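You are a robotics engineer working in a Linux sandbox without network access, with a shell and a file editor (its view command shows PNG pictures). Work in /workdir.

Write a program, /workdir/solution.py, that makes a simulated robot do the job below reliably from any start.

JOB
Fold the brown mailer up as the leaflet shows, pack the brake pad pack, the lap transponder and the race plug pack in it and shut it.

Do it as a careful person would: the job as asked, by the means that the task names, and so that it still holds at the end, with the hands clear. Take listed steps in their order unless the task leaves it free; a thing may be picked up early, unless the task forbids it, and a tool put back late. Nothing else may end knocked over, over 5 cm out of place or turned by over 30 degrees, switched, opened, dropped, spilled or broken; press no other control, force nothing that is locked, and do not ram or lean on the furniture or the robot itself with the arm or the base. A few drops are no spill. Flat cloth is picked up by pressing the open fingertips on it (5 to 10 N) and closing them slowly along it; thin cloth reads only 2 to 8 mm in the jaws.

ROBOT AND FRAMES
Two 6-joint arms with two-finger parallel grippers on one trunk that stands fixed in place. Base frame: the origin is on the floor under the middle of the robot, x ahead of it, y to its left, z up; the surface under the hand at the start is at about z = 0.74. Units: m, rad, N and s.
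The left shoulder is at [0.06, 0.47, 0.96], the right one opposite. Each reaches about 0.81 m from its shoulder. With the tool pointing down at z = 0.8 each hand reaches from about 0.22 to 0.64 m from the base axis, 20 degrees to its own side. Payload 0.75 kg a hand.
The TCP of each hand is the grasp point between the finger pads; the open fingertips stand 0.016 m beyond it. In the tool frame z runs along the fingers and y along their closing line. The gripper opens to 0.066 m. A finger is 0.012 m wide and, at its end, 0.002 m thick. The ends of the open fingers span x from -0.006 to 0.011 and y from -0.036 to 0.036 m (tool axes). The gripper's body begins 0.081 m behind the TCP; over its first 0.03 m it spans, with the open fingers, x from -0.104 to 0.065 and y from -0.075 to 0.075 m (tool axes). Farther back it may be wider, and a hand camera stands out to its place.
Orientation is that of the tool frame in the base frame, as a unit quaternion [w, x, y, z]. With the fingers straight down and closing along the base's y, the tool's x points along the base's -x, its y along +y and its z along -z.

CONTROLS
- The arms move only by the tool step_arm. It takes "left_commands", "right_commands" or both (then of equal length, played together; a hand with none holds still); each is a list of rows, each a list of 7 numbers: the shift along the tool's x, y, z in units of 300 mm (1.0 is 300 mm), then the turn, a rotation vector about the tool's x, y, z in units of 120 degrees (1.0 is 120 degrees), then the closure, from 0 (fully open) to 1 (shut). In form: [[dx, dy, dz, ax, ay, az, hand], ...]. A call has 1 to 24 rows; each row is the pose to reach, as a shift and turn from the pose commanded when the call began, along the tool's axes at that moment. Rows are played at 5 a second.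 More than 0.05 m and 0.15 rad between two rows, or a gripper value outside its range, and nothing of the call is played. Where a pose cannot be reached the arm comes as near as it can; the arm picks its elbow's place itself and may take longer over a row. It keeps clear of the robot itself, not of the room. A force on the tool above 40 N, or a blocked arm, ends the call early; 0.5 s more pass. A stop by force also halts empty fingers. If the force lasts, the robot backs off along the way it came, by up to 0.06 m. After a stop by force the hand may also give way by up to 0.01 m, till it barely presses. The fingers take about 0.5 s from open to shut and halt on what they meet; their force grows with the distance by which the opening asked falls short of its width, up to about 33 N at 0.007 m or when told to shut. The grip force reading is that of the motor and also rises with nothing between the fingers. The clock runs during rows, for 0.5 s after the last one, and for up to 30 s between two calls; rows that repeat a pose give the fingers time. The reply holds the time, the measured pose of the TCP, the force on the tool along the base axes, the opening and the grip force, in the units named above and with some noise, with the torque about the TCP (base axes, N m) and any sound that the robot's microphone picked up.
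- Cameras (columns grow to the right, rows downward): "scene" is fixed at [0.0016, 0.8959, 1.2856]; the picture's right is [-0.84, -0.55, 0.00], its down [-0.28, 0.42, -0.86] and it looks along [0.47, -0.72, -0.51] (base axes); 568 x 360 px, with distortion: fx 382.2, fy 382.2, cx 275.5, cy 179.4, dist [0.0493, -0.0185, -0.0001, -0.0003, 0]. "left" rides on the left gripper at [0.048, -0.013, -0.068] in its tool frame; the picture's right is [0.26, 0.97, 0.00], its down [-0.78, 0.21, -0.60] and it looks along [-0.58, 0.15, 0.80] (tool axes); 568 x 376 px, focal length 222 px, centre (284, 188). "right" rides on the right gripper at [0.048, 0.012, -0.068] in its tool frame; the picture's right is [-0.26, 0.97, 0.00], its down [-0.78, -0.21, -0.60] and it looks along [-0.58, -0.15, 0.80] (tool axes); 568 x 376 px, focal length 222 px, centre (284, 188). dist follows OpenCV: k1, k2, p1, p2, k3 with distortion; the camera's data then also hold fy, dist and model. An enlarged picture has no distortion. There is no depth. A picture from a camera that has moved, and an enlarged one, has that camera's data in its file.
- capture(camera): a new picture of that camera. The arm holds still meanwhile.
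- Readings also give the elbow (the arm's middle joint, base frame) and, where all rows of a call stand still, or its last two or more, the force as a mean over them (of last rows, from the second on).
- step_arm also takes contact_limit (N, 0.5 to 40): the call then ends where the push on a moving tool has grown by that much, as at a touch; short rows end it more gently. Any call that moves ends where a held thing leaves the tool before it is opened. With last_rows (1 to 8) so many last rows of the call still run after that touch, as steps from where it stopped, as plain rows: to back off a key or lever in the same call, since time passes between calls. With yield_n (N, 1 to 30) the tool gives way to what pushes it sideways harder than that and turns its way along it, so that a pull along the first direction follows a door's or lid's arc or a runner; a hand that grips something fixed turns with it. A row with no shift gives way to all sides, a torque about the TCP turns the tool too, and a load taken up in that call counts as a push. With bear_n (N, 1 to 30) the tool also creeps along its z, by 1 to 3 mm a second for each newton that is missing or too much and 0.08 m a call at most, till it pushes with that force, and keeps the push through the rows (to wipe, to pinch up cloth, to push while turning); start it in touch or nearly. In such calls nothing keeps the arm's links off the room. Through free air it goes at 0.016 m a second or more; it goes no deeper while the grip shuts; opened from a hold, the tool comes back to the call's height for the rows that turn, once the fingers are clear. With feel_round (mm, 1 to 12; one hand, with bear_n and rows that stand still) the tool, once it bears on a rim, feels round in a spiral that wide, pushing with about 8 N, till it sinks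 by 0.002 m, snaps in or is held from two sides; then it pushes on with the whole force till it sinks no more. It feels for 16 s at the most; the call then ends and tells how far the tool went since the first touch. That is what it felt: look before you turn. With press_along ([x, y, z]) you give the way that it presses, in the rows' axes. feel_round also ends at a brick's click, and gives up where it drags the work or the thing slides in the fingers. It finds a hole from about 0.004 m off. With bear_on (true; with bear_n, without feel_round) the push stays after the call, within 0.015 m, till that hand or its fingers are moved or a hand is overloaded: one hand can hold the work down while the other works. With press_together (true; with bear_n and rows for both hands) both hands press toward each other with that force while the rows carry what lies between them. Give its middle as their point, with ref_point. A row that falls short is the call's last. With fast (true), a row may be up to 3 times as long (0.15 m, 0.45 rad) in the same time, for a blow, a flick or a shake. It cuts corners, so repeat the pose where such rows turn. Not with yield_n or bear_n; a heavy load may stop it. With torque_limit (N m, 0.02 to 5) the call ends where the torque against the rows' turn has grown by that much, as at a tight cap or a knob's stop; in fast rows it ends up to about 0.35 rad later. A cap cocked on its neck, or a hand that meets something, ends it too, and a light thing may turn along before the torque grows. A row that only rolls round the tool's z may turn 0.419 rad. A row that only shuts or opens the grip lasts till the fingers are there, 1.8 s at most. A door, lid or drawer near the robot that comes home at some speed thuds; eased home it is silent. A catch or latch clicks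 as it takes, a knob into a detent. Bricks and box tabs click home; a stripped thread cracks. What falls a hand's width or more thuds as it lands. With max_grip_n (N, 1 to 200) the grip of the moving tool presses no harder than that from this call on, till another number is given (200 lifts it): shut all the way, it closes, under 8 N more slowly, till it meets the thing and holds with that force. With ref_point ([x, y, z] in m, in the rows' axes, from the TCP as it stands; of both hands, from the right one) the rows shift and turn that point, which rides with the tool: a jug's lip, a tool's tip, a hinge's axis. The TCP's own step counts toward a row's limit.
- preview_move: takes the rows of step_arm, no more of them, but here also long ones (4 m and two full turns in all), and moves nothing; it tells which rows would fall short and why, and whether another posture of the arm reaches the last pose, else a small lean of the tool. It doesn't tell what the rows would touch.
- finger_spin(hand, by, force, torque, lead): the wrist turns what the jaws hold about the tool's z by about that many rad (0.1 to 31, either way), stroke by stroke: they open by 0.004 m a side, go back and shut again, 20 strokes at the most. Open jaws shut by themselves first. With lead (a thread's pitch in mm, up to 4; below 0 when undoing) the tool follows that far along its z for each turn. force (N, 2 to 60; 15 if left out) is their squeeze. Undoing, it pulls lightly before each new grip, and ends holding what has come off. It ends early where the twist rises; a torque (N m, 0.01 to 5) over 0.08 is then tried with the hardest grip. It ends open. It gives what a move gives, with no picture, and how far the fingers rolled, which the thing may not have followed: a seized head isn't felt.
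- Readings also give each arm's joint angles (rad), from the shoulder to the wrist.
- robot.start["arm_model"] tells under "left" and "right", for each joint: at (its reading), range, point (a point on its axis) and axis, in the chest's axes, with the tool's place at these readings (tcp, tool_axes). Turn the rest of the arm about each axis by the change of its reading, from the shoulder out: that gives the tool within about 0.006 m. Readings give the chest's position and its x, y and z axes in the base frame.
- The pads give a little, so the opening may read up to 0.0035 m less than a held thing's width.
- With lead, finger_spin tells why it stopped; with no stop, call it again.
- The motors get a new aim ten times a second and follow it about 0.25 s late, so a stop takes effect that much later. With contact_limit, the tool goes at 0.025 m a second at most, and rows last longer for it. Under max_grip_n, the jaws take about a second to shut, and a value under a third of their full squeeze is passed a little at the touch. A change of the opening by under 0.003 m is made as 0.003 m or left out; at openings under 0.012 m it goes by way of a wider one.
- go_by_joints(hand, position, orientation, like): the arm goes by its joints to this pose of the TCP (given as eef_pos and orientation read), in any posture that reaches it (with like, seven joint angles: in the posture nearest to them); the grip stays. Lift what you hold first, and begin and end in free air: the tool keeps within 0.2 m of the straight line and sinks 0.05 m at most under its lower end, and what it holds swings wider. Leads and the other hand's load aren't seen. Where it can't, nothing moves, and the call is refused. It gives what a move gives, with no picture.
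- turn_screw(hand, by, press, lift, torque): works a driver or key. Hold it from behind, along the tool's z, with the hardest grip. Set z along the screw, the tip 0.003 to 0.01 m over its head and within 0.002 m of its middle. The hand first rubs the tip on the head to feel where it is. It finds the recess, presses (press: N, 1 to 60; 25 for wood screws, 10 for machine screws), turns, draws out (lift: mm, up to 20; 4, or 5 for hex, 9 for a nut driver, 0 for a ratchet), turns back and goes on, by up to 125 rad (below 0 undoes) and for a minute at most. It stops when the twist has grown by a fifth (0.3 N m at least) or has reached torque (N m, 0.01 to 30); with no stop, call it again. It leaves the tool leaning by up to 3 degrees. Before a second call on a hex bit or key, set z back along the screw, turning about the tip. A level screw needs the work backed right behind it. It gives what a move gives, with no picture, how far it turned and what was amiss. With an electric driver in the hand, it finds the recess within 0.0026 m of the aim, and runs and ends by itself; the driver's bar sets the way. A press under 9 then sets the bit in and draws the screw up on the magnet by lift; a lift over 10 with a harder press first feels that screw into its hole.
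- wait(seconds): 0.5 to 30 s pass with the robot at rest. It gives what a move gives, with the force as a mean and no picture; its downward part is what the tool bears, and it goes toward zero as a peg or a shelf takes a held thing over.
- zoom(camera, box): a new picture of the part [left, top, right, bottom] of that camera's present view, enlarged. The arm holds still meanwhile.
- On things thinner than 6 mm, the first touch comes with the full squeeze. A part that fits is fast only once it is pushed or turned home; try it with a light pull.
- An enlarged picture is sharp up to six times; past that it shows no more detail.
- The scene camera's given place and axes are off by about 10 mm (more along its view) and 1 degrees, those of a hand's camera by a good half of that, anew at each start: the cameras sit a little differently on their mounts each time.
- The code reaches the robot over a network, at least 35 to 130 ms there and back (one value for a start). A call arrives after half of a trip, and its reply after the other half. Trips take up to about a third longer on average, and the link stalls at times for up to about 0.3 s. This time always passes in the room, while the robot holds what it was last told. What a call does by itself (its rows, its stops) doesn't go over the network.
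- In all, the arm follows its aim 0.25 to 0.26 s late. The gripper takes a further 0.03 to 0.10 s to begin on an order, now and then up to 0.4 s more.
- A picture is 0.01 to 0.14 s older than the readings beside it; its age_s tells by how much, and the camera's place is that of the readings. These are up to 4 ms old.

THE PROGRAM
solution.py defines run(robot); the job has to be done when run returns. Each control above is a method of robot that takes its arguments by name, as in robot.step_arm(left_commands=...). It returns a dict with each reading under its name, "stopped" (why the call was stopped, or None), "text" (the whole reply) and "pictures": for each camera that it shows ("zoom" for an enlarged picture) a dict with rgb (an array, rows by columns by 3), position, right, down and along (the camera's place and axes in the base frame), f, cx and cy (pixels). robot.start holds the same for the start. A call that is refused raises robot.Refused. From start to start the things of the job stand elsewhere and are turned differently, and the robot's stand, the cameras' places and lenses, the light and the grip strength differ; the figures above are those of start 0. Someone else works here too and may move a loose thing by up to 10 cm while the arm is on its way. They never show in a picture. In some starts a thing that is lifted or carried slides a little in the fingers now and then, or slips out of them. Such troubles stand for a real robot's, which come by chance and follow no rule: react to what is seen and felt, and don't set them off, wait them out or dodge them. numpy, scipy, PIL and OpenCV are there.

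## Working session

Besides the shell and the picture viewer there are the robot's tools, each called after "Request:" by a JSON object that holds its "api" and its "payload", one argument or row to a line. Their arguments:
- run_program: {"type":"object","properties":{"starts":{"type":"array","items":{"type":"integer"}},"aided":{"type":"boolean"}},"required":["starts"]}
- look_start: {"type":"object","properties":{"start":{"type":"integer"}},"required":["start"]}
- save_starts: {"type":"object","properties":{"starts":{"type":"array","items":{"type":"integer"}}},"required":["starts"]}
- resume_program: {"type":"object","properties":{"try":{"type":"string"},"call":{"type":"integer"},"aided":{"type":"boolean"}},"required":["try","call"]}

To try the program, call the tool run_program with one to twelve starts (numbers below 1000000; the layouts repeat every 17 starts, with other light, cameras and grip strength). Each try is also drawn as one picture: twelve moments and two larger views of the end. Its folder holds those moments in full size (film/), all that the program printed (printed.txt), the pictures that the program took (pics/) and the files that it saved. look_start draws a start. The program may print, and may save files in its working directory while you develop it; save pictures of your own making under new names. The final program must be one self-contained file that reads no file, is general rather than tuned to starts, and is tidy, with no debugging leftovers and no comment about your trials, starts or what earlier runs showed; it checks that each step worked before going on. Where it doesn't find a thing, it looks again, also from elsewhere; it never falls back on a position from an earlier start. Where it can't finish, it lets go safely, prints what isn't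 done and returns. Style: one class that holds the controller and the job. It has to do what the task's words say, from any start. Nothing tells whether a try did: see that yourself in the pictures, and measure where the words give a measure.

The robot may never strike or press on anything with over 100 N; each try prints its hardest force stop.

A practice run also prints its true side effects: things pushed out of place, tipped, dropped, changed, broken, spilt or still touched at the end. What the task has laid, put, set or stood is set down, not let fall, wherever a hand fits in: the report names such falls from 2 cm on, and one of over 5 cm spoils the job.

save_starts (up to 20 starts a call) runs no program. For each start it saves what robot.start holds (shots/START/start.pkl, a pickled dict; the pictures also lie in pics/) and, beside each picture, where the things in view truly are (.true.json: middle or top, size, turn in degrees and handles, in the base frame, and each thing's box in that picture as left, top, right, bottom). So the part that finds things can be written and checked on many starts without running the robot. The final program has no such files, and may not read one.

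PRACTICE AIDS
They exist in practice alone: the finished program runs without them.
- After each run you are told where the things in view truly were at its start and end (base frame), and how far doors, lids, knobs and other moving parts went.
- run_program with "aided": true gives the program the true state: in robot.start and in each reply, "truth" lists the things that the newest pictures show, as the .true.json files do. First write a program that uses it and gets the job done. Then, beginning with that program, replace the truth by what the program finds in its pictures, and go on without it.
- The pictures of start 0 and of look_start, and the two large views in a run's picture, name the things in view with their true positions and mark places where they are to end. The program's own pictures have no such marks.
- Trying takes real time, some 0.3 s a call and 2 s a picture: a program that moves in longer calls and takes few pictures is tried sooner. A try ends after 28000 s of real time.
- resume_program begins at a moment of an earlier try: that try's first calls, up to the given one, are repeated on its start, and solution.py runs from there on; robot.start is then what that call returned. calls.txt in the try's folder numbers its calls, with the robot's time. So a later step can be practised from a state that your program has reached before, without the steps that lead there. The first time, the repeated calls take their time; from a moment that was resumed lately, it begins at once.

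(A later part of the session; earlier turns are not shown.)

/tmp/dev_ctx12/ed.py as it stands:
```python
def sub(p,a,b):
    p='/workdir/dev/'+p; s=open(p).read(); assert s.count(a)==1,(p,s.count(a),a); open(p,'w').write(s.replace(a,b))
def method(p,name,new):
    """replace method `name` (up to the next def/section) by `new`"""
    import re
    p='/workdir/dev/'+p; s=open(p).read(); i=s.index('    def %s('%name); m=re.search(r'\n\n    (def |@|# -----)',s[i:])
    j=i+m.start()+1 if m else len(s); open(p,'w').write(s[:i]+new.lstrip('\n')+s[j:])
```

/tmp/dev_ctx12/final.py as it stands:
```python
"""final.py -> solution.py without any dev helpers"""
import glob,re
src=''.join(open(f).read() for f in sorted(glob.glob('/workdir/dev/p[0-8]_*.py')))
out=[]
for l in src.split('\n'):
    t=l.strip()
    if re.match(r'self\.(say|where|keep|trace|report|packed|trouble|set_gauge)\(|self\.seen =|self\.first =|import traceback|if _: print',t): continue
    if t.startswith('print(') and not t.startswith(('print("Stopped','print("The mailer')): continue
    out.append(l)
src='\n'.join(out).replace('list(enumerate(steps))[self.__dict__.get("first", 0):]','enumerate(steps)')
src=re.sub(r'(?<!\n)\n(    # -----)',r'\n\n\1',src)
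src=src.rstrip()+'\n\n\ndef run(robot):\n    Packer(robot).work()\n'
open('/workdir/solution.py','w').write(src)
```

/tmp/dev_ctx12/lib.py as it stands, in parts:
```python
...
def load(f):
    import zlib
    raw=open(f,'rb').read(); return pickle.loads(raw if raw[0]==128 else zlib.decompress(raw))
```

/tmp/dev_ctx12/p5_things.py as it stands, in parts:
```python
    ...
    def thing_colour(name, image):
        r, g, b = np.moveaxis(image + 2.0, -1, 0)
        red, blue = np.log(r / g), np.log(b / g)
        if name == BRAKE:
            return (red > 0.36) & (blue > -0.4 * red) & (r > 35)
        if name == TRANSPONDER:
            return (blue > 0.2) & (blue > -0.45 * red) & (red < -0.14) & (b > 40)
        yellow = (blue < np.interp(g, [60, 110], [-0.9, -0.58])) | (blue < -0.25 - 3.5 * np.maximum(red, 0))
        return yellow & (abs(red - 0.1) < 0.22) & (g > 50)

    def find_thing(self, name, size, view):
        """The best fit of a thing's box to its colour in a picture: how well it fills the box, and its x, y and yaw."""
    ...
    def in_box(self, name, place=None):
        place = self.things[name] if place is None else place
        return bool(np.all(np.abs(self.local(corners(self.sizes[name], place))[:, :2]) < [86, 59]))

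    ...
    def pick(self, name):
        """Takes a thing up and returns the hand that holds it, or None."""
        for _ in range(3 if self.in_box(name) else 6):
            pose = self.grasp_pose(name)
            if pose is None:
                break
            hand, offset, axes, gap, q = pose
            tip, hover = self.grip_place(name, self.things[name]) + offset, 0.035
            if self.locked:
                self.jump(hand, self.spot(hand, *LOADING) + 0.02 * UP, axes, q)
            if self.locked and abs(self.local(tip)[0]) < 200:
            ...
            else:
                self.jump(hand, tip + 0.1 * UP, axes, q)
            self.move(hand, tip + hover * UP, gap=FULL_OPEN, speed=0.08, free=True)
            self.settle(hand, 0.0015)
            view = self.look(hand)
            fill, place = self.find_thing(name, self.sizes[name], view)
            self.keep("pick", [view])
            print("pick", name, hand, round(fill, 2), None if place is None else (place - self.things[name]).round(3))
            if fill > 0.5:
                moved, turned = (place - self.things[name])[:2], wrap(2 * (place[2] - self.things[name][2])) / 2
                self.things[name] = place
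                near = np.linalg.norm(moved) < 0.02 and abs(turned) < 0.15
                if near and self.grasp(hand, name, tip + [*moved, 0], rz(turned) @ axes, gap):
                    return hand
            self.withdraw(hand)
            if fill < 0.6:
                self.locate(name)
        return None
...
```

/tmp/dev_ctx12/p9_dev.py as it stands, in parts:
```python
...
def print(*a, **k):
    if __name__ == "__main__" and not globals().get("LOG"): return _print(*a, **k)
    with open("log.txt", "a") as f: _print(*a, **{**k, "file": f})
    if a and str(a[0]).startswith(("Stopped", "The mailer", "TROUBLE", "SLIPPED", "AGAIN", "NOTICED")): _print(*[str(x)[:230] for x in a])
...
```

View /tmp/a.png

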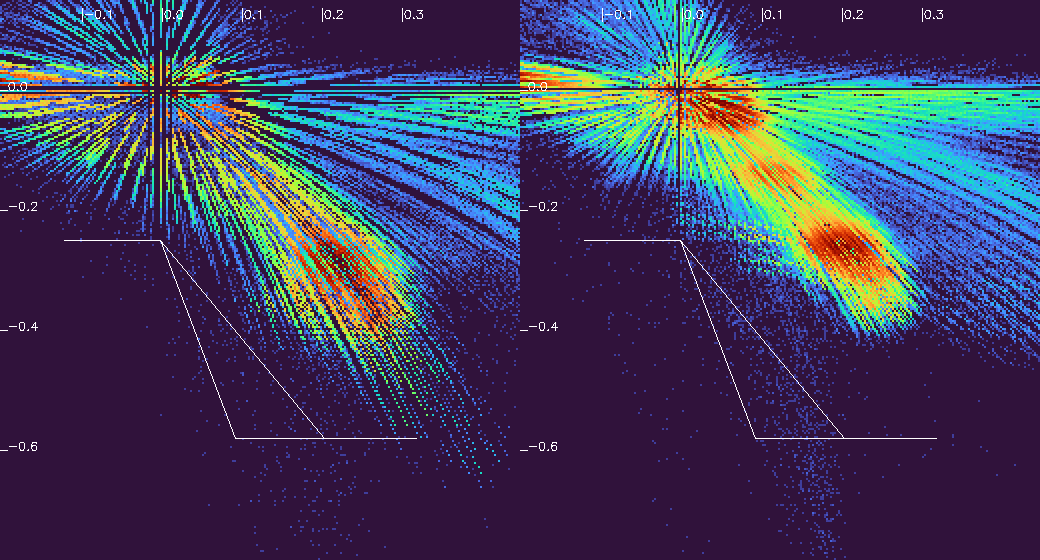

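```bash
cd /workdir && cp solution.py /tmp/old_sol.py && python3 - <<'E'
exec(open('/workdir/dev/ed.py').read())
sub('p5_things.py','''        yellow = (blue < np.interp(g, [60, 110], [-0.9, -0.58])) | (blue < -0.25 - 3.5 * np.maximum(red, 0))
        return yellow & (abs''','''        deep = blue < np.interp(g, [60, 110], [-0.9, -0.58])
        pale = blue < -0.25 - np.interp(g, [70, 130], [3.5, 1.3]) * np.maximum(red, 0)
        return (deep | pale) & (abs''')
E
python3 dev/final.py; cat > dev/t_yellow3.py <<'E'
import pickle,numpy as np,cv2,runpy
from multiprocessing import Pool
np.set_printoptions(precision=2,suppress=True,linewidth=200)
SS=[runpy.run_path(f) for f in('/tmp/old_sol.py','/workdir/solution.py')]; N='race plug pack'
A=pickle.load(open('/tmp/labels.pkl','rb')); L=[x for x in A if x[1].startswith(('pick','locate','packed'))]+[x for x in A if x[1]=='survey'][::2]+[x for x in A if x[1].startswith('obs')][::15]
def one(x):
    d=pickle.load(open(x[0],'rb')); o=[]; t=d['truth'].get(N)
    for k,v in enumerate(d['views']):
        v=dict(v,image=cv2.imdecode(v['image'],1).astype('f4')); r=[]
        for S in SS:
            p=S['Packer'].__new__(S['Packer']); r.append(p.find_thing(N,S['THINGS'][N],v))
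        o.append((x[0][14:],k,x[1][:8],r,t and np.r_[t['centre'][:2],np.radians(t['yaw'])]))
    return o
with Pool(4) as P: out=sum(P.map(one,L,8),[])
F=np.array([[r[0] for r in o[3]] for o in out]); D=F[:,1]-F[:,0]; print(len(out),'found',(F>.6).sum(0),'better',(D>.03).sum(),'worse',((D<-.03)&(F[:,0]>.3)).sum())
for k in list(np.argsort(-D)[:10])+list(np.argsort(D)[:4]):
    o=out[k]; print(*o[:3],F[k],*[None if r[1] is None else (r[1]*[1000,1000,57.3]).round(0) for r in o[3]],None if o[4] is None else (o[4]*[1000,1000,57.3]).round(0))
E
OMP_NUM_THREADS=1 OPENBLAS_NUM_THREADS=1 timeout 500 python3 dev/t_yellow3.py 2>&1 | tail -16; OMP_NUM_THREADS=1 OPENBLAS_NUM_THREADS=1 python3 dev/t_things.py 2>&1 | grep -A1 "false\|^race"
```

```text
2260 found [670 715] better 260 worse 46
072_2046/o053.pkl 6 survey [0.21 0.9 ] [ 670. -256.   78.] [ 671. -306.  115.] [ 671. -309.  116.]
062_15/o390.pkl 0 packed r [0.28 0.73] [356.  -1.  18.] [378.  -4.   0.] [376.  -3.   0.]
069_204/o466.pkl 0 packed r [0.22 0.63] [347. -10. 137.] [375.  -5.   2.] [373.  -7.   2.]
063_118/o404.pkl 0 packed r [0.4  0.73] [348.  -4.  -0.] [373.  -4.  -2.] [373.  -5. 180.]
076_3017/o046.pkl 0 pick [0.46 0.79] [ 423. -345.  125.] [ 423. -345.  124.] [ 420. -351.  123.]
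072_1019/o053.pkl 0 locate [0.45 0.76] [ 450. -281.   20.] [ 450. -282.   20.] [ 453. -283.   19.]
065_108/o054.pkl 8 survey [0.12 0.39] [ 684. -269.   42.] [ 668. -306.  115.] [ 671. -309.  116.]
072_2047/o209.pkl 0 obs:left [0.22 0.46] [ 231. -404.   98.] [ 233. -441.   80.] [ 231. -442.   79.]
076_3013/o417.pkl 0 packed r [0.33 0.57] [393.  21. 133.] [381.  -1.   3.] [379.  -1.   3.]
068_110/o448.pkl 0 locate [0.55 0.78] [367. -15.   0.] [367. -15.   0.] [367. -21.   0.]
065_117/o398.pkl 0 packed r [0.56 0.45] [375.  -1.   1.] [359.  -2.   0.] [375.   1.   1.]
063_111/o071.pkl 12 survey [0.77 0.69] [ 275. -492.  118.] [ 275. -492.  119.] [ 273. -490.  -62.]
072_2042/o090.pkl 12 survey [0.94 0.86] [ 408. -299.   24.] [ 408. -301.   25.] [ 409. -301.   20.]
072_1019/o083.pkl 4 survey [0.97 0.89] [ 451. -280.   18.] [ 452. -281.   17.] [ 453. -283.   19.]
race plug pack 53 0.87 max err [11.1  6.1  3.2]
    5000r 0.48 [-2. -5.  0.]; 6025r 0.65 [-4.  4.  1.]; 6003r 0.67 [-3. -3. -1.]; 3r 0.72 [1. 1. 1.]; 6106r 0.77 [-1. -1. -0.];
```

```bash
cd /workdir && python3 - <<'E'
exec(open('/workdir/dev/ed.py').read())
sub('p5_things.py','for _ in range(3 if self.in_box(name) else 6):','for visit in range(3 if self.in_box(name) else 6):')
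sub('p5_things.py','''            if fill > 0.5:
                moved, turned''','''            # Where glare keeps spoiling this view, a glimpse confirms the place that was just seen from elsewhere.
            glimpsed = visit > 1 and 0.15 < fill <= 0.5 and np.linalg.norm((place - self.things[name])[:2]) < 0.03
            if glimpsed:
                place = self.things[name]
            if fill > 0.5 or glimpsed:
                moved, turned''')
E
python3 dev/final.py && python3 dev/lint.py; diff solution.py dev/old/final_080.py | grep "^<"; awk 'length>130' solution.py; cp solution.py dev/old/final_081.py
```

```text
bad call hold 1653
bad call come 1688
bad call hold 1966
unused __init__
unused run
<             if q is None:
<                 q = self.joints(camera)
<         for step, count, width in ((0.0015, 17, 3.0), (0.0005, 4, 1.5)):
<         deep = blue < np.interp(g, [60, 110], [-0.9, -0.58])
<         pale = blue < -0.25 - np.interp(g, [70, 130], [3.5, 1.3]) * np.maximum(red, 0)
<         return (deep | pale) & (abs(red - 0.1) < 0.22) & (g > 50)
<         for visit in range(3 if self.in_box(name) else 6):
<             # Where glare keeps spoiling this view, a glimpse confirms the place that was just seen from elsewhere.
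<             glimpsed = visit > 1 and 0.15 < fill <= 0.5 and np.linalg.norm((place - self.things[name])[:2]) < 0.03
<             if glimpsed:
<                 place = self.things[name]
<             if fill > 0.5 or glimpsed:
<         """Does the steps in their order; where one cannot be finished for any reason, lets go and tells what is left."""
<             except Exception as reason:
```

Request:
{"api": "run_program", "payload": {
  "starts": [4015,6025,6003,5000,6106,6038,5010]
}}

```text
start 4015: the program ran to its end; ended at 879 s after 466 calls; force stops 0; side effects: none; picture: runs/084_start4015/film.png
truly, at the start (base frame, m): brown mailer middle [0.341, -0.123, 0.741], turned -81.0 degrees; brake pad pack middle [0.424, 0.207, 0.748], turned -102.0 degrees; brown mailer inside top [0.345, -0.122, 0.743], turned -81.0 degrees; lap transponder middle [0.396, -0.424, 0.749], turned -158.0 degrees; race plug pack middle [0.521, -0.366, 0.751], turned 149.0 degrees; brown mailer left outer wall middle [0.323, -0.006, 0.741], turned to -0.0 degrees (shut 90.0, open 0.0); brown mailer left wall top middle [0.318, 0.026, 0.741], turned to 0.0 degrees (shut 90.0, open 0.0); brown mailer left back ear middle [0.405, -0.003, 0.741], turned to 0.0 degrees (shut 90.0, open 0.0); brown mailer left inner wall middle [0.313, 0.058, 0.741], turned to 0.0 degrees (shut 90.0, open 0.0); brown mailer left front ear middle [0.243, -0.028, 0.741], turned to -0.0 degrees (shut 90.0, open 0.0); brown mailer back wall middle [0.423, -0.11, 0.741], turned to -0.0 degrees (shut 90.0, open 0.0); brown mailer left lid wing middle [0.49, 0.0, 0.741], turned to 0.0 degrees (shut 90.0, open 0.0); brown mailer front wall middle [0.259, -0.135, 0.741],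 turned to 0.0 degrees (shut 90.0, open 0.0); brown mailer lid middle [0.504, -0.098, 0.741], turned to -0.0 degrees (shut 90.0, open 0.0); brown mailer right inner wall middle [0.368, -0.304, 0.741], turned to 0.0 degrees (shut 90.0, open 0.0); brown mailer right wall top middle [0.364, -0.272, 0.741], turned to 0.0 degrees (shut 90.0, open 0.0)
truly, at the end (base frame, m): brown mailer middle [0.383, -0.006, 0.741], turned -88.0 degrees; brown mailer left wall top middle [0.38, 0.079, 0.801], turned to 81.9 degrees (shut 90.0, open 0.0); brown mailer right wall top middle [0.386, -0.091, 0.801], turned to 80.9 degrees (shut 90.0, open 0.0); brown mailer left outer wall middle [0.38, 0.082, 0.771], turned to 89.6 degrees (shut 90.0, open 0.0); brown mailer left inner wall middle [0.38, 0.075, 0.772], turned to 97.3 degrees (shut 90.0, open 0.0); brown mailer left lid wing middle [0.381, 0.07, 0.777], turned to 91.6 degrees (shut 90.0, open 0.0); brown mailer right outer wall middle [0.386, -0.095, 0.771], turned to 89.6 degrees (shut 90.0, open 0.0); brown mailer right lid wing middle [0.386, -0.083, 0.777], turned to 91.3 degrees (shut 90.0, open 0.0); brown mailer right inner wall middle [0.386, -0.088, 0.773], turned to 98.3 degrees (shut 90.0, open 0.0); brown mailer lid middle [0.383, -0.006, 0.798], turned to 91.1 degrees (shut 90.0, open 0.0); brown mailer front wall middle [0.328, -0.008, 0.771], turned to 89.2 degrees (shut 90.0, open 0.0); brown mailer tuck flap middle [0.331, -0.008, 0.77], turned to 88.5 degrees (shut 90.0, open 0.0); brown mailer back wall middle [0.436, -0.004, 0.771], turned to 91.2 degrees (shut 90.0, open 0.0)
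truly, parts that move: brown mailer left outer wall turns from 90 (shut) to 0 (open) degrees: -0 at the start, -0 to 90.5 on the way, 89.6 at the end; brown mailer left wall top turns from 90 (shut) to 0 (open) degrees: 0 at the start, -0.4 to 99.1 on the way, 81.9 at the end; brown mailer left back ear turns from 90 (shut) to 0 (open) degrees: 0 at the start, -28.4 to 160.6 on the way, 90 at the end; brown mailer left inner wall turns from 90 (shut) to 0 (open) degrees: 0 at the start, 0 to 101.4 on the way, 97.3 at the end; brown mailer left front ear turns from 90 (shut) to 0 (open) degrees: -0 at the start, -41.2 to 158.6 on the way, 89.9 at the end; brown mailer back wall turns from 90 (shut) to 0 (open) degrees: -0 at the start, -0 to 148.5 on the way, 91.2 at the end; brown mailer left lid wing turns from 90 (shut) to 0 (open) degrees: 0 at the start, -1.2 to 155 on the way, 91.6 at the end; brown mailer front wall turns from 90 (shut) to 0 (open) degrees: 0 at the start, 0 to 150.1 on the way, 89.2 at the end
The mailer is folded, packed and shut.

start 6025: the program ran to its end; ended at 882 s after 478 calls; force stops 0; side effects: none; picture: runs/084_start6025/film.png
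truly, at the start (base frame, m): brown mailer middle [0.307, -0.162, 0.741], turned -102.0 degrees; brake pad pack middle [0.426, 0.186, 0.748], turned -173.0 degrees; brown mailer inside top [0.311, -0.163, 0.743], turned -102.0 degrees; lap transponder middle [0.445, -0.453, 0.749], turned 169.0 degrees; race plug pack middle [0.231, -0.442, 0.751], turned 79.0 degrees; brown mailer right inner wall middle [0.269, -0.341, 0.741], turned to 0.0 degrees (shut 90.0, open 0.0); brown mailer right wall top middle [0.276, -0.31, 0.741], turned to 0.0 degrees (shut 90.0, open 0.0); brown mailer right outer wall middle [0.283, -0.278, 0.741], turned to -0.0 degrees (shut 90.0, open 0.0); brown mailer right back ear middle [0.365, -0.285, 0.741], turned to 0.0 degrees (shut 90.0, open 0.0); brown mailer left front ear middle [0.249, -0.039, 0.741], turned to -0.0 degrees (shut 90.0, open 0.0); brown mailer left wall top middle [0.338, -0.014, 0.741], turned to 0.0 degrees (shut 90.0, open 0.0); brown mailer left outer wall middle [0.331, -0.047, 0.741], turned to -0.0 degrees (shut 90.0, open 0.0); brown mailer left inner wall middle [0.344, 0.017, 0.741], turned to 0.0 degrees (shut 90.0, open 0.0); brown mailer right lid wing middle [0.449, -0.293, 0.741], turned to 0.0 degrees (shut 90.0, open 0.0); brown mailer left back ear middle [0.409, -0.073, 0.741], turned to 0.0 degrees (shut 90.0, open 0.0); brown mailer front wall middle [0.225, -0.145, 0.741], turned to -0.0 degrees (shut 90.0, open 0.0)
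truly, at the end (base frame, m): brown mailer middle [0.383, -0.004, 0.741], turned -89.0 degrees; brown mailer left wall top middle [0.383, 0.081, 0.801], turned to 81.6 degrees (shut 90.0, open 0.0); brown mailer right wall top middle [0.384, -0.09, 0.801], turned to 80.9 degrees (shut 90.0, open 0.0); brown mailer left outer wall middle [0.383, 0.084, 0.771], turned to 89.6 degrees (shut 90.0, open 0.0); brown mailer left lid wing middle [0.383, 0.072, 0.777], turned to 91.9 degrees (shut 90.0, open 0.0); brown mailer left inner wall middle [0.383, 0.077, 0.773], turned to 97.6 degrees (shut 90.0, open 0.0); brown mailer right outer wall middle [0.384, -0.093, 0.771], turned to 89.6 degrees (shut 90.0, open 0.0); brown mailer right lid wing middle [0.385, -0.08, 0.777], turned to 92.5 degrees (shut 90.0, open 0.0); brown mailer right inner wall middle [0.384, -0.086, 0.773], turned to 98.3 degrees (shut 90.0, open 0.0); brown mailer lid middle [0.384, -0.004, 0.799], turned to 90.9 degrees (shut 90.0, open 0.0); brown mailer tuck flap middle [0.332, -0.005, 0.771], turned to 88.7 degrees (shut 90.0, open 0.0); brown mailer front wall middle [0.329, -0.005, 0.771], turned to 89.4 degrees (shut 90.0, open 0.0); brown mailer back wall middle [0.437, -0.004, 0.771], turned to 91.0 degrees (shut 90.0, open 0.0); mailer leaflet middle [0.752, -0.23, 0.873], turned -92.0 degrees
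truly, parts that move: brown mailer right inner wall turns from 90 (shut) to 0 (open) degrees: 0 at the start, 0 to 100.4 on the way, 98.3 at the end; brown mailer right wall top turns from 90 (shut) to 0 (open) degrees: 0 at the start, -0.4 to 97.8 on the way, 80.9 at the end; brown mailer right outer wall turns from 90 (shut) to 0 (open) degrees: -0 at the start, -0 to 90.4 on the way, 89.6 at the end; brown mailer right back ear turns from 90 (shut) to 0 (open) degrees: 0 at the start, -30.2 to 158.2 on the way, 89.5 at the end; brown mailer left front ear turns from 90 (shut) to 0 (open) degrees: -0 at the start, -28.3 to 158.5 on the way, 89.5 at the end; brown mailer left wall top turns from 90 (shut) to 0 (open) degrees: 0 at the start, -0.4 to 98.9 on the way, 81.6 at the end; brown mailer left outer wall turns from 90 (shut) to 0 (open) degrees: -0 at the start, -0 to 90.4 on the way, 89.6 at the end; brown mailer left inner wall turns from 90 (shut) to 0 (open) degrees: 0 at the start, 0 to 104.8 on the way, 97.6 at the end
The mailer is folded, packed and shut.

start 6003: the program ran to its end; ended at 897 s after 494 calls; force stops 0; side effects: none; picture: runs/084_start6003/film.png
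truly, at the start (base frame, m): brown mailer middle [0.293, -0.065, 0.741], turned -105.0 degrees; brake pad pack middle [0.364, 0.303, 0.748], turned 111.0 degrees; brown mailer inside top [0.297, -0.066, 0.743], turned -105.0 degrees; lap transponder middle [0.271, -0.397, 0.749], turned -169.0 degrees; race plug pack middle [0.394, -0.286, 0.751], turned 20.0 degrees; brown mailer right lid wing middle [0.427, -0.204, 0.741], turned to 0.0 degrees (shut 90.0, open 0.0); brown mailer right back ear middle [0.343, -0.192, 0.741], turned to 0.0 degrees (shut 90.0, open 0.0); brown mailer right inner wall middle [0.244, -0.242, 0.741], turned to 0.0 degrees (shut 90.0, open 0.0); brown mailer right wall top middle [0.253, -0.211, 0.741], turned to 0.0 degrees (shut 90.0, open 0.0); brown mailer right outer wall middle [0.261, -0.179, 0.741], turned to -0.0 degrees (shut 90.0, open 0.0); brown mailer left outer wall middle [0.324, 0.049, 0.741], turned to -0.0 degrees (shut 90.0, open 0.0); brown mailer left front ear middle [0.242, 0.061, 0.741], turned to -0.0 degrees (shut 90.0, open 0.0); brown mailer left wall top middle [0.333, 0.08, 0.741], turned to 0.0 degrees (shut 90.0, open 0.0); brown mailer front wall middle [0.213, -0.043, 0.741], turned to 0.0 degrees (shut 90.0, open 0.0); brown mailer left inner wall middle [0.341, 0.111, 0.741], turned to 0.0 degrees (shut 90.0, open 0.0); brown mailer lid middle [0.452, -0.109, 0.741], turned to -0.0 degrees (shut 90.0, open 0.0)
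truly, at the end (base frame, m): brown mailer middle [0.376, -0.002, 0.741], turned -89.0 degrees; brown mailer left wall top middle [0.374, 0.083, 0.801], turned to 80.2 degrees (shut 90.0, open 0.0); brown mailer right wall top middle [0.377, -0.088, 0.801], turned to 79.9 degrees (shut 90.0, open 0.0); brown mailer left outer wall middle [0.374, 0.086, 0.771], turned to 89.6 degrees (shut 90.0, open 0.0); brown mailer left inner wall middle [0.374, 0.079, 0.773], turned to 99.0 degrees (shut 90.0, open 0.0); brown mailer right outer wall middle [0.377, -0.091, 0.771], turned to 89.6 degrees (shut 90.0, open 0.0); brown mailer right inner wall middle [0.377, -0.084, 0.773], turned to 99.3 degrees (shut 90.0, open 0.0); brown mailer lid middle [0.376, -0.002, 0.798], turned to 91.5 degrees (shut 90.0, open 0.0); brown mailer front wall middle [0.321, -0.004, 0.771], turned to 89.3 degrees (shut 90.0, open 0.0); brown mailer tuck flap middle [0.324, -0.003, 0.77], turned to 88.1 degrees (shut 90.0, open 0.0); brown mailer back wall middle [0.429, -0.001, 0.771], turned to 91.0 degrees (shut 90.0, open 0.0); mailer leaflet middle [0.661, -0.216, 0.873], turned -101.0 degrees
truly, parts that move: brown mailer right lid wing turns from 90 (shut) to 0 (open) degrees: 0 at the start, -0.5 to 156.7 on the way, 89 at the end; brown mailer right back ear turns from 90 (shut) to 0 (open) degrees: 0 at the start, -27.8 to 158.1 on the way, 89.5 at the end; brown mailer right inner wall turns from 90 (shut) to 0 (open) degrees: 0 at the start, 0 to 100.9 on the way, 99.3 at the end; brown mailer right wall top turns from 90 (shut) to 0 (open) degrees: 0 at the start, -0.4 to 97.3 on the way, 79.9 at the end; brown mailer right outer wall turns from 90 (shut) to 0 (open) degrees: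 -0 at the start, -0 to 90.5 on the way, 89.6 at the end; brown mailer left outer wall turns from 90 (shut) to 0 (open) degrees: -0 at the start, -0 to 90.5 on the way, 89.6 at the end; brown mailer left front ear turns from 90 (shut) to 0 (open) degrees: -0 at the start, -36.5 to 160.1 on the way, 89.5 at the end; brown mailer left wall top turns from 90 (shut) to 0 (open) degrees: 0 at the start, -0.4 to 98.9 on the way, 80.2 at the end
The mailer is folded, packed and shut.

start 5000: the program ran to its end; ended at 906 s after 482 calls; force stops 0; side effects: none; picture: runs/084_start5000/film.png
truly, at the start (base frame, m): brown mailer middle [0.293, -0.065, 0.741], turned -105.0 degrees; brake pad pack middle [0.364, 0.303, 0.748], turned 111.0 degrees; brown mailer inside top [0.297, -0.066, 0.743], turned -105.0 degrees; lap transponder middle [0.271, -0.397, 0.749], turned -169.0 degrees; race plug pack middle [0.394, -0.286, 0.751], turned 20.0 degrees; brown mailer left outer wall middle [0.324, 0.049, 0.741], turned to -0.0 degrees (shut 90.0, open 0.0); brown mailer left back ear middle [0.401, 0.018, 0.741], turned to 0.0 degrees (shut 90.0, open 0.0); brown mailer left wall top middle [0.333, 0.08, 0.741], turned to 0.0 degrees (shut 90.0, open 0.0); brown mailer left inner wall middle [0.341, 0.111, 0.741], turned to 0.0 degrees (shut 90.0, open 0.0); brown mailer back wall middle [0.373, -0.087, 0.741], turned to -0.0 degrees (shut 90.0, open 0.0); brown mailer left front ear middle [0.242, 0.061, 0.741], turned to -0.0 degrees (shut 90.0, open 0.0); brown mailer left lid wing middle [0.479, -0.014, 0.741], turned to 0.0 degrees (shut 90.0, open 0.0); brown mailer front wall middle [0.213, -0.043, 0.741], turned to 0.0 degrees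 (shut 90.0, open 0.0); brown mailer right lid wing middle [0.427, -0.204, 0.741], turned to 0.0 degrees (shut 90.0, open 0.0); brown mailer lid middle [0.452, -0.109, 0.741], turned to -0.0 degrees (shut 90.0, open 0.0); brown mailer right back ear middle [0.343, -0.192, 0.741], turned to 0.0 degrees (shut 90.0, open 0.0)
truly, at the end (base frame, m): brown mailer middle [0.38, 0.0, 0.741], turned -89.0 degrees; brown mailer left wall top middle [0.379, 0.085, 0.801], turned to 80.5 degrees (shut 90.0, open 0.0); brown mailer right wall top middle [0.382, -0.085, 0.801], turned to 81.0 degrees (shut 90.0, open 0.0); brown mailer left outer wall middle [0.379, 0.089, 0.771], turned to 89.6 degrees (shut 90.0, open 0.0); brown mailer left lid wing middle [0.38, 0.077, 0.777], turned to 90.9 degrees (shut 90.0, open 0.0); brown mailer left inner wall middle [0.379, 0.082, 0.773], turned to 98.7 degrees (shut 90.0, open 0.0); brown mailer right outer wall middle [0.382, -0.088, 0.771], turned to 89.6 degrees (shut 90.0, open 0.0); brown mailer right lid wing middle [0.382, -0.077, 0.777], turned to 89.0 degrees (shut 90.0, open 0.0); brown mailer right inner wall middle [0.382, -0.081, 0.773], turned to 98.2 degrees (shut 90.0, open 0.0); brown mailer lid middle [0.381, 0.0, 0.799], turned to 90.8 degrees (shut 90.0, open 0.0); brown mailer tuck flap middle [0.329, -0.001, 0.771], turned to 88.8 degrees (shut 90.0, open 0.0); brown mailer front wall middle [0.326, -0.001, 0.771], turned to 89.2 degrees (shut 90.0, open 0.0); brown mailer back wall middle [0.434, 0.001, 0.771], turned to 91.2 degrees (shut 90.0, open 0.0); mailer leaflet middle [0.661, -0.216, 0.873], turned -101.0 degrees
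truly, parts that move: brown mailer left outer wall turns from 90 (shut) to 0 (open) degrees: -0 at the start, -0 to 90.4 on the way, 89.6 at the end; brown mailer left back ear turns from 90 (shut) to 0 (open) degrees: 0 at the start, -28 to 159 on the way, 89.9 at the end; brown mailer left wall top turns from 90 (shut) to 0 (open) degrees: 0 at the start, -0.4 to 98.8 on the way, 80.5 at the end; brown mailer left inner wall turns from 90 (shut) to 0 (open) degrees: 0 at the start, 0 to 100.2 on the way, 98.7 at the end; brown mailer back wall turns from 90 (shut) to 0 (open) degrees: -0 at the start, -0 to 148.3 on the way, 91.2 at the end; brown mailer left front ear turns from 90 (shut) to 0 (open) degrees: -0 at the start, -35 to 160.1 on the way, 89.9 at the end; brown mailer left lid wing turns from 90 (shut) to 0 (open) degrees: 0 at the start, 0 to 156 on the way, 90.9 at the end; brown mailer front wall turns from 90 (shut) to 0 (open) degrees: 0 at the start, 0 to 148.6 on the way, 89.2 at the end
The mailer is folded, packed and shut.

start 6106: the program ran to its end; ended at 916 s after 495 calls; force stops 0; side effects: none; picture: runs/084_start6106/film.png
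truly, at the start (base frame, m): brown mailer middle [0.341, -0.123, 0.741], turned -81.0 degrees; brake pad pack middle [0.424, 0.207, 0.748], turned -102.0 degrees; brown mailer inside top [0.345, -0.122, 0.743], turned -81.0 degrees; lap transponder middle [0.396, -0.424, 0.749], turned -158.0 degrees; race plug pack middle [0.521, -0.366, 0.751], turned 149.0 degrees; brown mailer right inner wall middle [0.368, -0.304, 0.741], turned to 0.0 degrees (shut 90.0, open 0.0); brown mailer right wall top middle [0.364, -0.272, 0.741], turned to 0.0 degrees (shut 90.0, open 0.0); brown mailer right outer wall middle [0.359, -0.24, 0.741], turned to -0.0 degrees (shut 90.0, open 0.0); brown mailer left outer wall middle [0.323, -0.006, 0.741], turned to -0.0 degrees (shut 90.0, open 0.0); brown mailer left wall top middle [0.318, 0.026, 0.741], turned to 0.0 degrees (shut 90.0, open 0.0); brown mailer left front ear middle [0.243, -0.028, 0.741], turned to -0.0 degrees (shut 90.0, open 0.0); brown mailer left inner wall middle [0.313, 0.058, 0.741], turned to 0.0 degrees (shut 90.0, open 0.0); brown mailer right front ear middle [0.276, -0.243, 0.741], turned to -0.0 degrees (shut 90.0, open 0.0); brown mailer right back ear middle [0.438, -0.218, 0.741], turned to 0.0 degrees (shut 90.0, open 0.0); brown mailer left back ear middle [0.405, -0.003, 0.741], turned to 0.0 degrees (shut 90.0, open 0.0); brown mailer front wall middle [0.259, -0.135, 0.741], turned to 0.0 degrees (shut 90.0, open 0.0)
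truly, at the end (base frame, m): brown mailer middle [0.387, -0.001, 0.741], turned -87.0 degrees; brown mailer left wall top middle [0.382, 0.084, 0.801], turned to 81.7 degrees (shut 90.0, open 0.0); brown mailer right wall top middle [0.392, -0.086, 0.801], turned to 81.5 degrees (shut 90.0, open 0.0); brown mailer left outer wall middle [0.381, 0.087, 0.771], turned to 89.6 degrees (shut 90.0, open 0.0); brown mailer right outer wall middle [0.392, -0.09, 0.771], turned to 89.6 degrees (shut 90.0, open 0.0); brown mailer left lid wing middle [0.383, 0.076, 0.777], turned to 89.9 degrees (shut 90.0, open 0.0); brown mailer left inner wall middle [0.382, 0.08, 0.773], turned to 97.5 degrees (shut 90.0, open 0.0); brown mailer right inner wall middle [0.391, -0.083, 0.773], turned to 97.7 degrees (shut 90.0, open 0.0); brown mailer lid middle [0.387, -0.001, 0.798], turned to 91.4 degrees (shut 90.0, open 0.0); brown mailer front wall middle [0.332, -0.005, 0.771], turned to 89.3 degrees (shut 90.0, open 0.0); brown mailer tuck flap middle [0.335, -0.004, 0.77], turned to 88.1 degrees (shut 90.0, open 0.0); brown mailer back wall middle [0.44, 0.002, 0.771], turned to 91.1 degrees (shut 90.0, open 0.0)
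truly, parts that move: brown mailer right inner wall turns from 90 (shut) to 0 (open) degrees: 0 at the start, 0 to 99.6 on the way, 97.7 at the end; brown mailer right wall top turns from 90 (shut) to 0 (open) degrees: 0 at the start, -0.4 to 98.6 on the way, 81.5 at the end; brown mailer right outer wall turns from 90 (shut) to 0 (open) degrees: -0 at the start, -0 to 90.4 on the way, 89.6 at the end; brown mailer left outer wall turns from 90 (shut) to 0 (open) degrees: -0 at the start, -0 to 90.5 on the way, 89.6 at the end; brown mailer left wall top turns from 90 (shut) to 0 (open) degrees: 0 at the start, -0.4 to 98.9 on the way, 81.7 at the end; brown mailer left front ear turns from 90 (shut) to 0 (open) degrees: -0 at the start, -27.9 to 157.9 on the way, 89.5 at the end; brown mailer left inner wall turns from 90 (shut) to 0 (open) degrees: 0 at the start, 0 to 103.9 on the way, 97.5 at the end; brown mailer right front ear turns from 90 (shut) to 0 (open) degrees: -0 at the start, -27.9 to 159.3 on the way, 89.5 at the end
The mailer is folded, packed and shut.

start 6038: the program ran to its end; ended at 852 s after 460 calls; force stops 0; side effects: none; picture: runs/084_start6038/film.png
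truly, at the start (base frame, m): brown mailer middle [0.341, -0.123, 0.741], turned -81.0 degrees; brake pad pack middle [0.424, 0.207, 0.748], turned -102.0 degrees; brown mailer inside top [0.345, -0.122, 0.743], turned -81.0 degrees; lap transponder middle [0.396, -0.424, 0.749], turned -158.0 degrees; race plug pack middle [0.521, -0.366, 0.751], turned 149.0 degrees; brown mailer right inner wall middle [0.368, -0.304, 0.741], turned to 0.0 degrees (shut 90.0, open 0.0); brown mailer right wall top middle [0.364, -0.272, 0.741], turned to 0.0 degrees (shut 90.0, open 0.0); brown mailer right outer wall middle [0.359, -0.24, 0.741], turned to -0.0 degrees (shut 90.0, open 0.0); brown mailer right front ear middle [0.276, -0.243, 0.741], turned to -0.0 degrees (shut 90.0, open 0.0); brown mailer right back ear middle [0.438, -0.218, 0.741], turned to 0.0 degrees (shut 90.0, open 0.0); brown mailer left wall top middle [0.318, 0.026, 0.741], turned to 0.0 degrees (shut 90.0, open 0.0); brown mailer left inner wall middle [0.313, 0.058, 0.741], turned to 0.0 degrees (shut 90.0, open 0.0); brown mailer left outer wall middle [0.323, -0.006, 0.741], turned to -0.0 degrees (shut 90.0, open 0.0); brown mailer left front ear middle [0.243, -0.028, 0.741], turned to -0.0 degrees (shut 90.0, open 0.0); brown mailer left back ear middle [0.405, -0.003, 0.741], turned to 0.0 degrees (shut 90.0, open 0.0); brown mailer right lid wing middle [0.52, -0.195, 0.741], turned to 0.0 degrees (shut 90.0, open 0.0)
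truly, at the end (base frame, m): brown mailer middle [0.384, -0.001, 0.741], turned -88.0 degrees; brown mailer left wall top middle [0.381, 0.084, 0.801], turned to 81.0 degrees (shut 90.0, open 0.0); brown mailer right wall top middle [0.386, -0.086, 0.801], turned to 81.3 degrees (shut 90.0, open 0.0); brown mailer left outer wall middle [0.381, 0.088, 0.771], turned to 89.6 degrees (shut 90.0, open 0.0); brown mailer left inner wall middle [0.381, 0.081, 0.773], turned to 98.2 degrees (shut 90.0, open 0.0); brown mailer left lid wing middle [0.382, 0.076, 0.777], turned to 92.0 degrees (shut 90.0, open 0.0); brown mailer right outer wall middle [0.386, -0.089, 0.771], turned to 89.6 degrees (shut 90.0, open 0.0); brown mailer right lid wing middle [0.387, -0.077, 0.777], turned to 91.9 degrees (shut 90.0, open 0.0); brown mailer right inner wall middle [0.386, -0.082, 0.773], turned to 97.9 degrees (shut 90.0, open 0.0); brown mailer lid middle [0.384, -0.001, 0.799], turned to 91.0 degrees (shut 90.0, open 0.0); brown mailer front wall middle [0.329, -0.002, 0.771], turned to 89.2 degrees (shut 90.0, open 0.0); brown mailer tuck flap middle [0.332, -0.002, 0.771], turned to 88.6 degrees (shut 90.0, open 0.0); brown mailer back wall middle [0.437, 0.001, 0.771], turned to 91.1 degrees (shut 90.0, open 0.0)
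truly, parts that move: brown mailer right inner wall turns from 90 (shut) to 0 (open) degrees: 0 at the start, 0 to 106.6 on the way, 97.9 at the end; brown mailer right wall top turns from 90 (shut) to 0 (open) degrees: 0 at the start, -0.4 to 97.9 on the way, 81.3 at the end; brown mailer right outer wall turns from 90 (shut) to 0 (open) degrees: -0 at the start, -0 to 90.4 on the way, 89.6 at the end; brown mailer right front ear turns from 90 (shut) to 0 (open) degrees: -0 at the start, -34.7 to 158.7 on the way, 89.5 at the end; brown mailer right back ear turns from 90 (shut) to 0 (open) degrees: 0 at the start, -25.8 to 158.7 on the way, 89.5 at the end; brown mailer left wall top turns from 90 (shut) to 0 (open) degrees: 0 at the start, -0.4 to 98.7 on the way, 81 at the end; brown mailer left inner wall turns from 90 (shut) to 0 (open) degrees: 0 at the start, 0 to 104.1 on the way, 98.2 at the end; brown mailer left outer wall turns from 90 (shut) to 0 (open) degrees: -0 at the start, -0 to 90.4 on the way, 89.6 at the end
The mailer is folded, packed and shut.

start 5010: the program ran to its end; ended at 860 s after 463 calls; force stops 0; side effects: none; picture: runs/084_start5010/film.png
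truly, at the start (base frame, m): brown mailer middle [0.344, 0.044, 0.741], turned -107.0 degrees; brake pad pack middle [0.38, 0.339, 0.748], turned 122.0 degrees; brown mailer inside top [0.348, 0.043, 0.743], turned -107.0 degrees; lap transponder middle [0.403, -0.258, 0.749], turned 148.0 degrees; race plug pack middle [0.564, -0.339, 0.751], turned -107.0 degrees; brown mailer left front ear middle [0.298, 0.172, 0.741], turned to -0.0 degrees (shut 90.0, open 0.0); brown mailer left outer wall middle [0.379, 0.157, 0.741], turned to -0.0 degrees (shut 90.0, open 0.0); brown mailer front wall middle [0.265, 0.069, 0.741], turned to 0.0 degrees (shut 90.0, open 0.0); brown mailer right back ear middle [0.391, -0.084, 0.741], turned to 0.0 degrees (shut 90.0, open 0.0); brown mailer right inner wall middle [0.29, -0.131, 0.741], turned to 0.0 degrees (shut 90.0, open 0.0); brown mailer left wall top middle [0.389, 0.189, 0.741], turned to 0.0 degrees (shut 90.0, open 0.0); brown mailer right wall top middle [0.3, -0.1, 0.741], turned to 0.0 degrees (shut 90.0, open 0.0); brown mailer right lid wing middle [0.474, -0.099, 0.741], turned to 0.0 degrees (shut 90.0, open 0.0); brown mailer right outer wall middle [0.309, -0.068, 0.741], turned to -0.0 degrees (shut 90.0, open 0.0); brown mailer left inner wall middle [0.398, 0.219, 0.741], turned to 0.0 degrees (shut 90.0, open 0.0); brown mailer left back ear middle [0.455, 0.124, 0.741], turned to 0.0 degrees (shut 90.0, open 0.0)
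truly, at the end (base frame, m): brown mailer middle [0.378, -0.002, 0.741], turned -88.0 degrees; brown mailer left wall top middle [0.376, 0.083, 0.801], turned to 80.6 degrees (shut 90.0, open 0.0); brown mailer right wall top middle [0.381, -0.088, 0.801], turned to 80.9 degrees (shut 90.0, open 0.0); brown mailer left front ear middle [0.345, 0.082, 0.77], turned to 89.7 degrees (shut 90.0, open 0.0); brown mailer left outer wall middle [0.375, 0.086, 0.771], turned to 89.6 degrees (shut 90.0, open 0.0); brown mailer left lid wing middle [0.376, 0.074, 0.777], turned to 90.8 degrees (shut 90.0, open 0.0); brown mailer left inner wall middle [0.376, 0.079, 0.773], turned to 98.6 degrees (shut 90.0, open 0.0); brown mailer right outer wall middle [0.381, -0.091, 0.771], turned to 89.6 degrees (shut 90.0, open 0.0); brown mailer right lid wing middle [0.381, -0.079, 0.777], turned to 92.1 degrees (shut 90.0, open 0.0); brown mailer right inner wall middle [0.381, -0.084, 0.773], turned to 98.3 degrees (shut 90.0, open 0.0); brown mailer lid middle [0.379, -0.002, 0.799], turned to 90.8 degrees (shut 90.0, open 0.0); brown mailer tuck flap middle [0.327, -0.004, 0.771], turned to 88.7 degrees (shut 90.0, open 0.0); brown mailer front wall middle [0.324, -0.004, 0.771], turned to 89.2 degrees (shut 90.0, open 0.0); brown mailer back wall middle [0.432, -0.001, 0.771], turned to 91.2 degrees (shut 90.0, open 0.0)
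truly, parts that move: brown mailer left front ear turns from 90 (shut) to 0 (open) degrees: -0 at the start, -33.2 to 159.7 on the way, 89.7 at the end; brown mailer left outer wall turns from 90 (shut) to 0 (open) degrees: -0 at the start, -0 to 90.4 on the way, 89.6 at the end; brown mailer front wall turns from 90 (shut) to 0 (open) degrees: 0 at the start, 0 to 148.2 on the way, 89.2 at the end; brown mailer right back ear turns from 90 (shut) to 0 (open) degrees: 0 at the start, -27.8 to 157.7 on the way, 89.5 at the end; brown mailer right inner wall turns from 90 (shut) to 0 (open) degrees: 0 at the start, 0 to 108.5 on the way, 98.3 at the end; brown mailer left wall top turns from 90 (shut) to 0 (open) degrees: 0 at the start, -0.4 to 98.9 on the way, 80.6 at the end; brown mailer right wall top turns from 90 (shut) to 0 (open) degrees: 0 at the start, -0.4 to 98.6 on the way, 80.9 at the end; brown mailer right lid wing turns from 90 (shut) to 0 (open) degrees: 0 at the start, 0 to 156.4 on the way, 92.1 at the end
The mailer is folded, packed and shut.
```

```bash
cd /workdir && cmp solution.py dev/old/final_081.py
```

```text
(no output)
```

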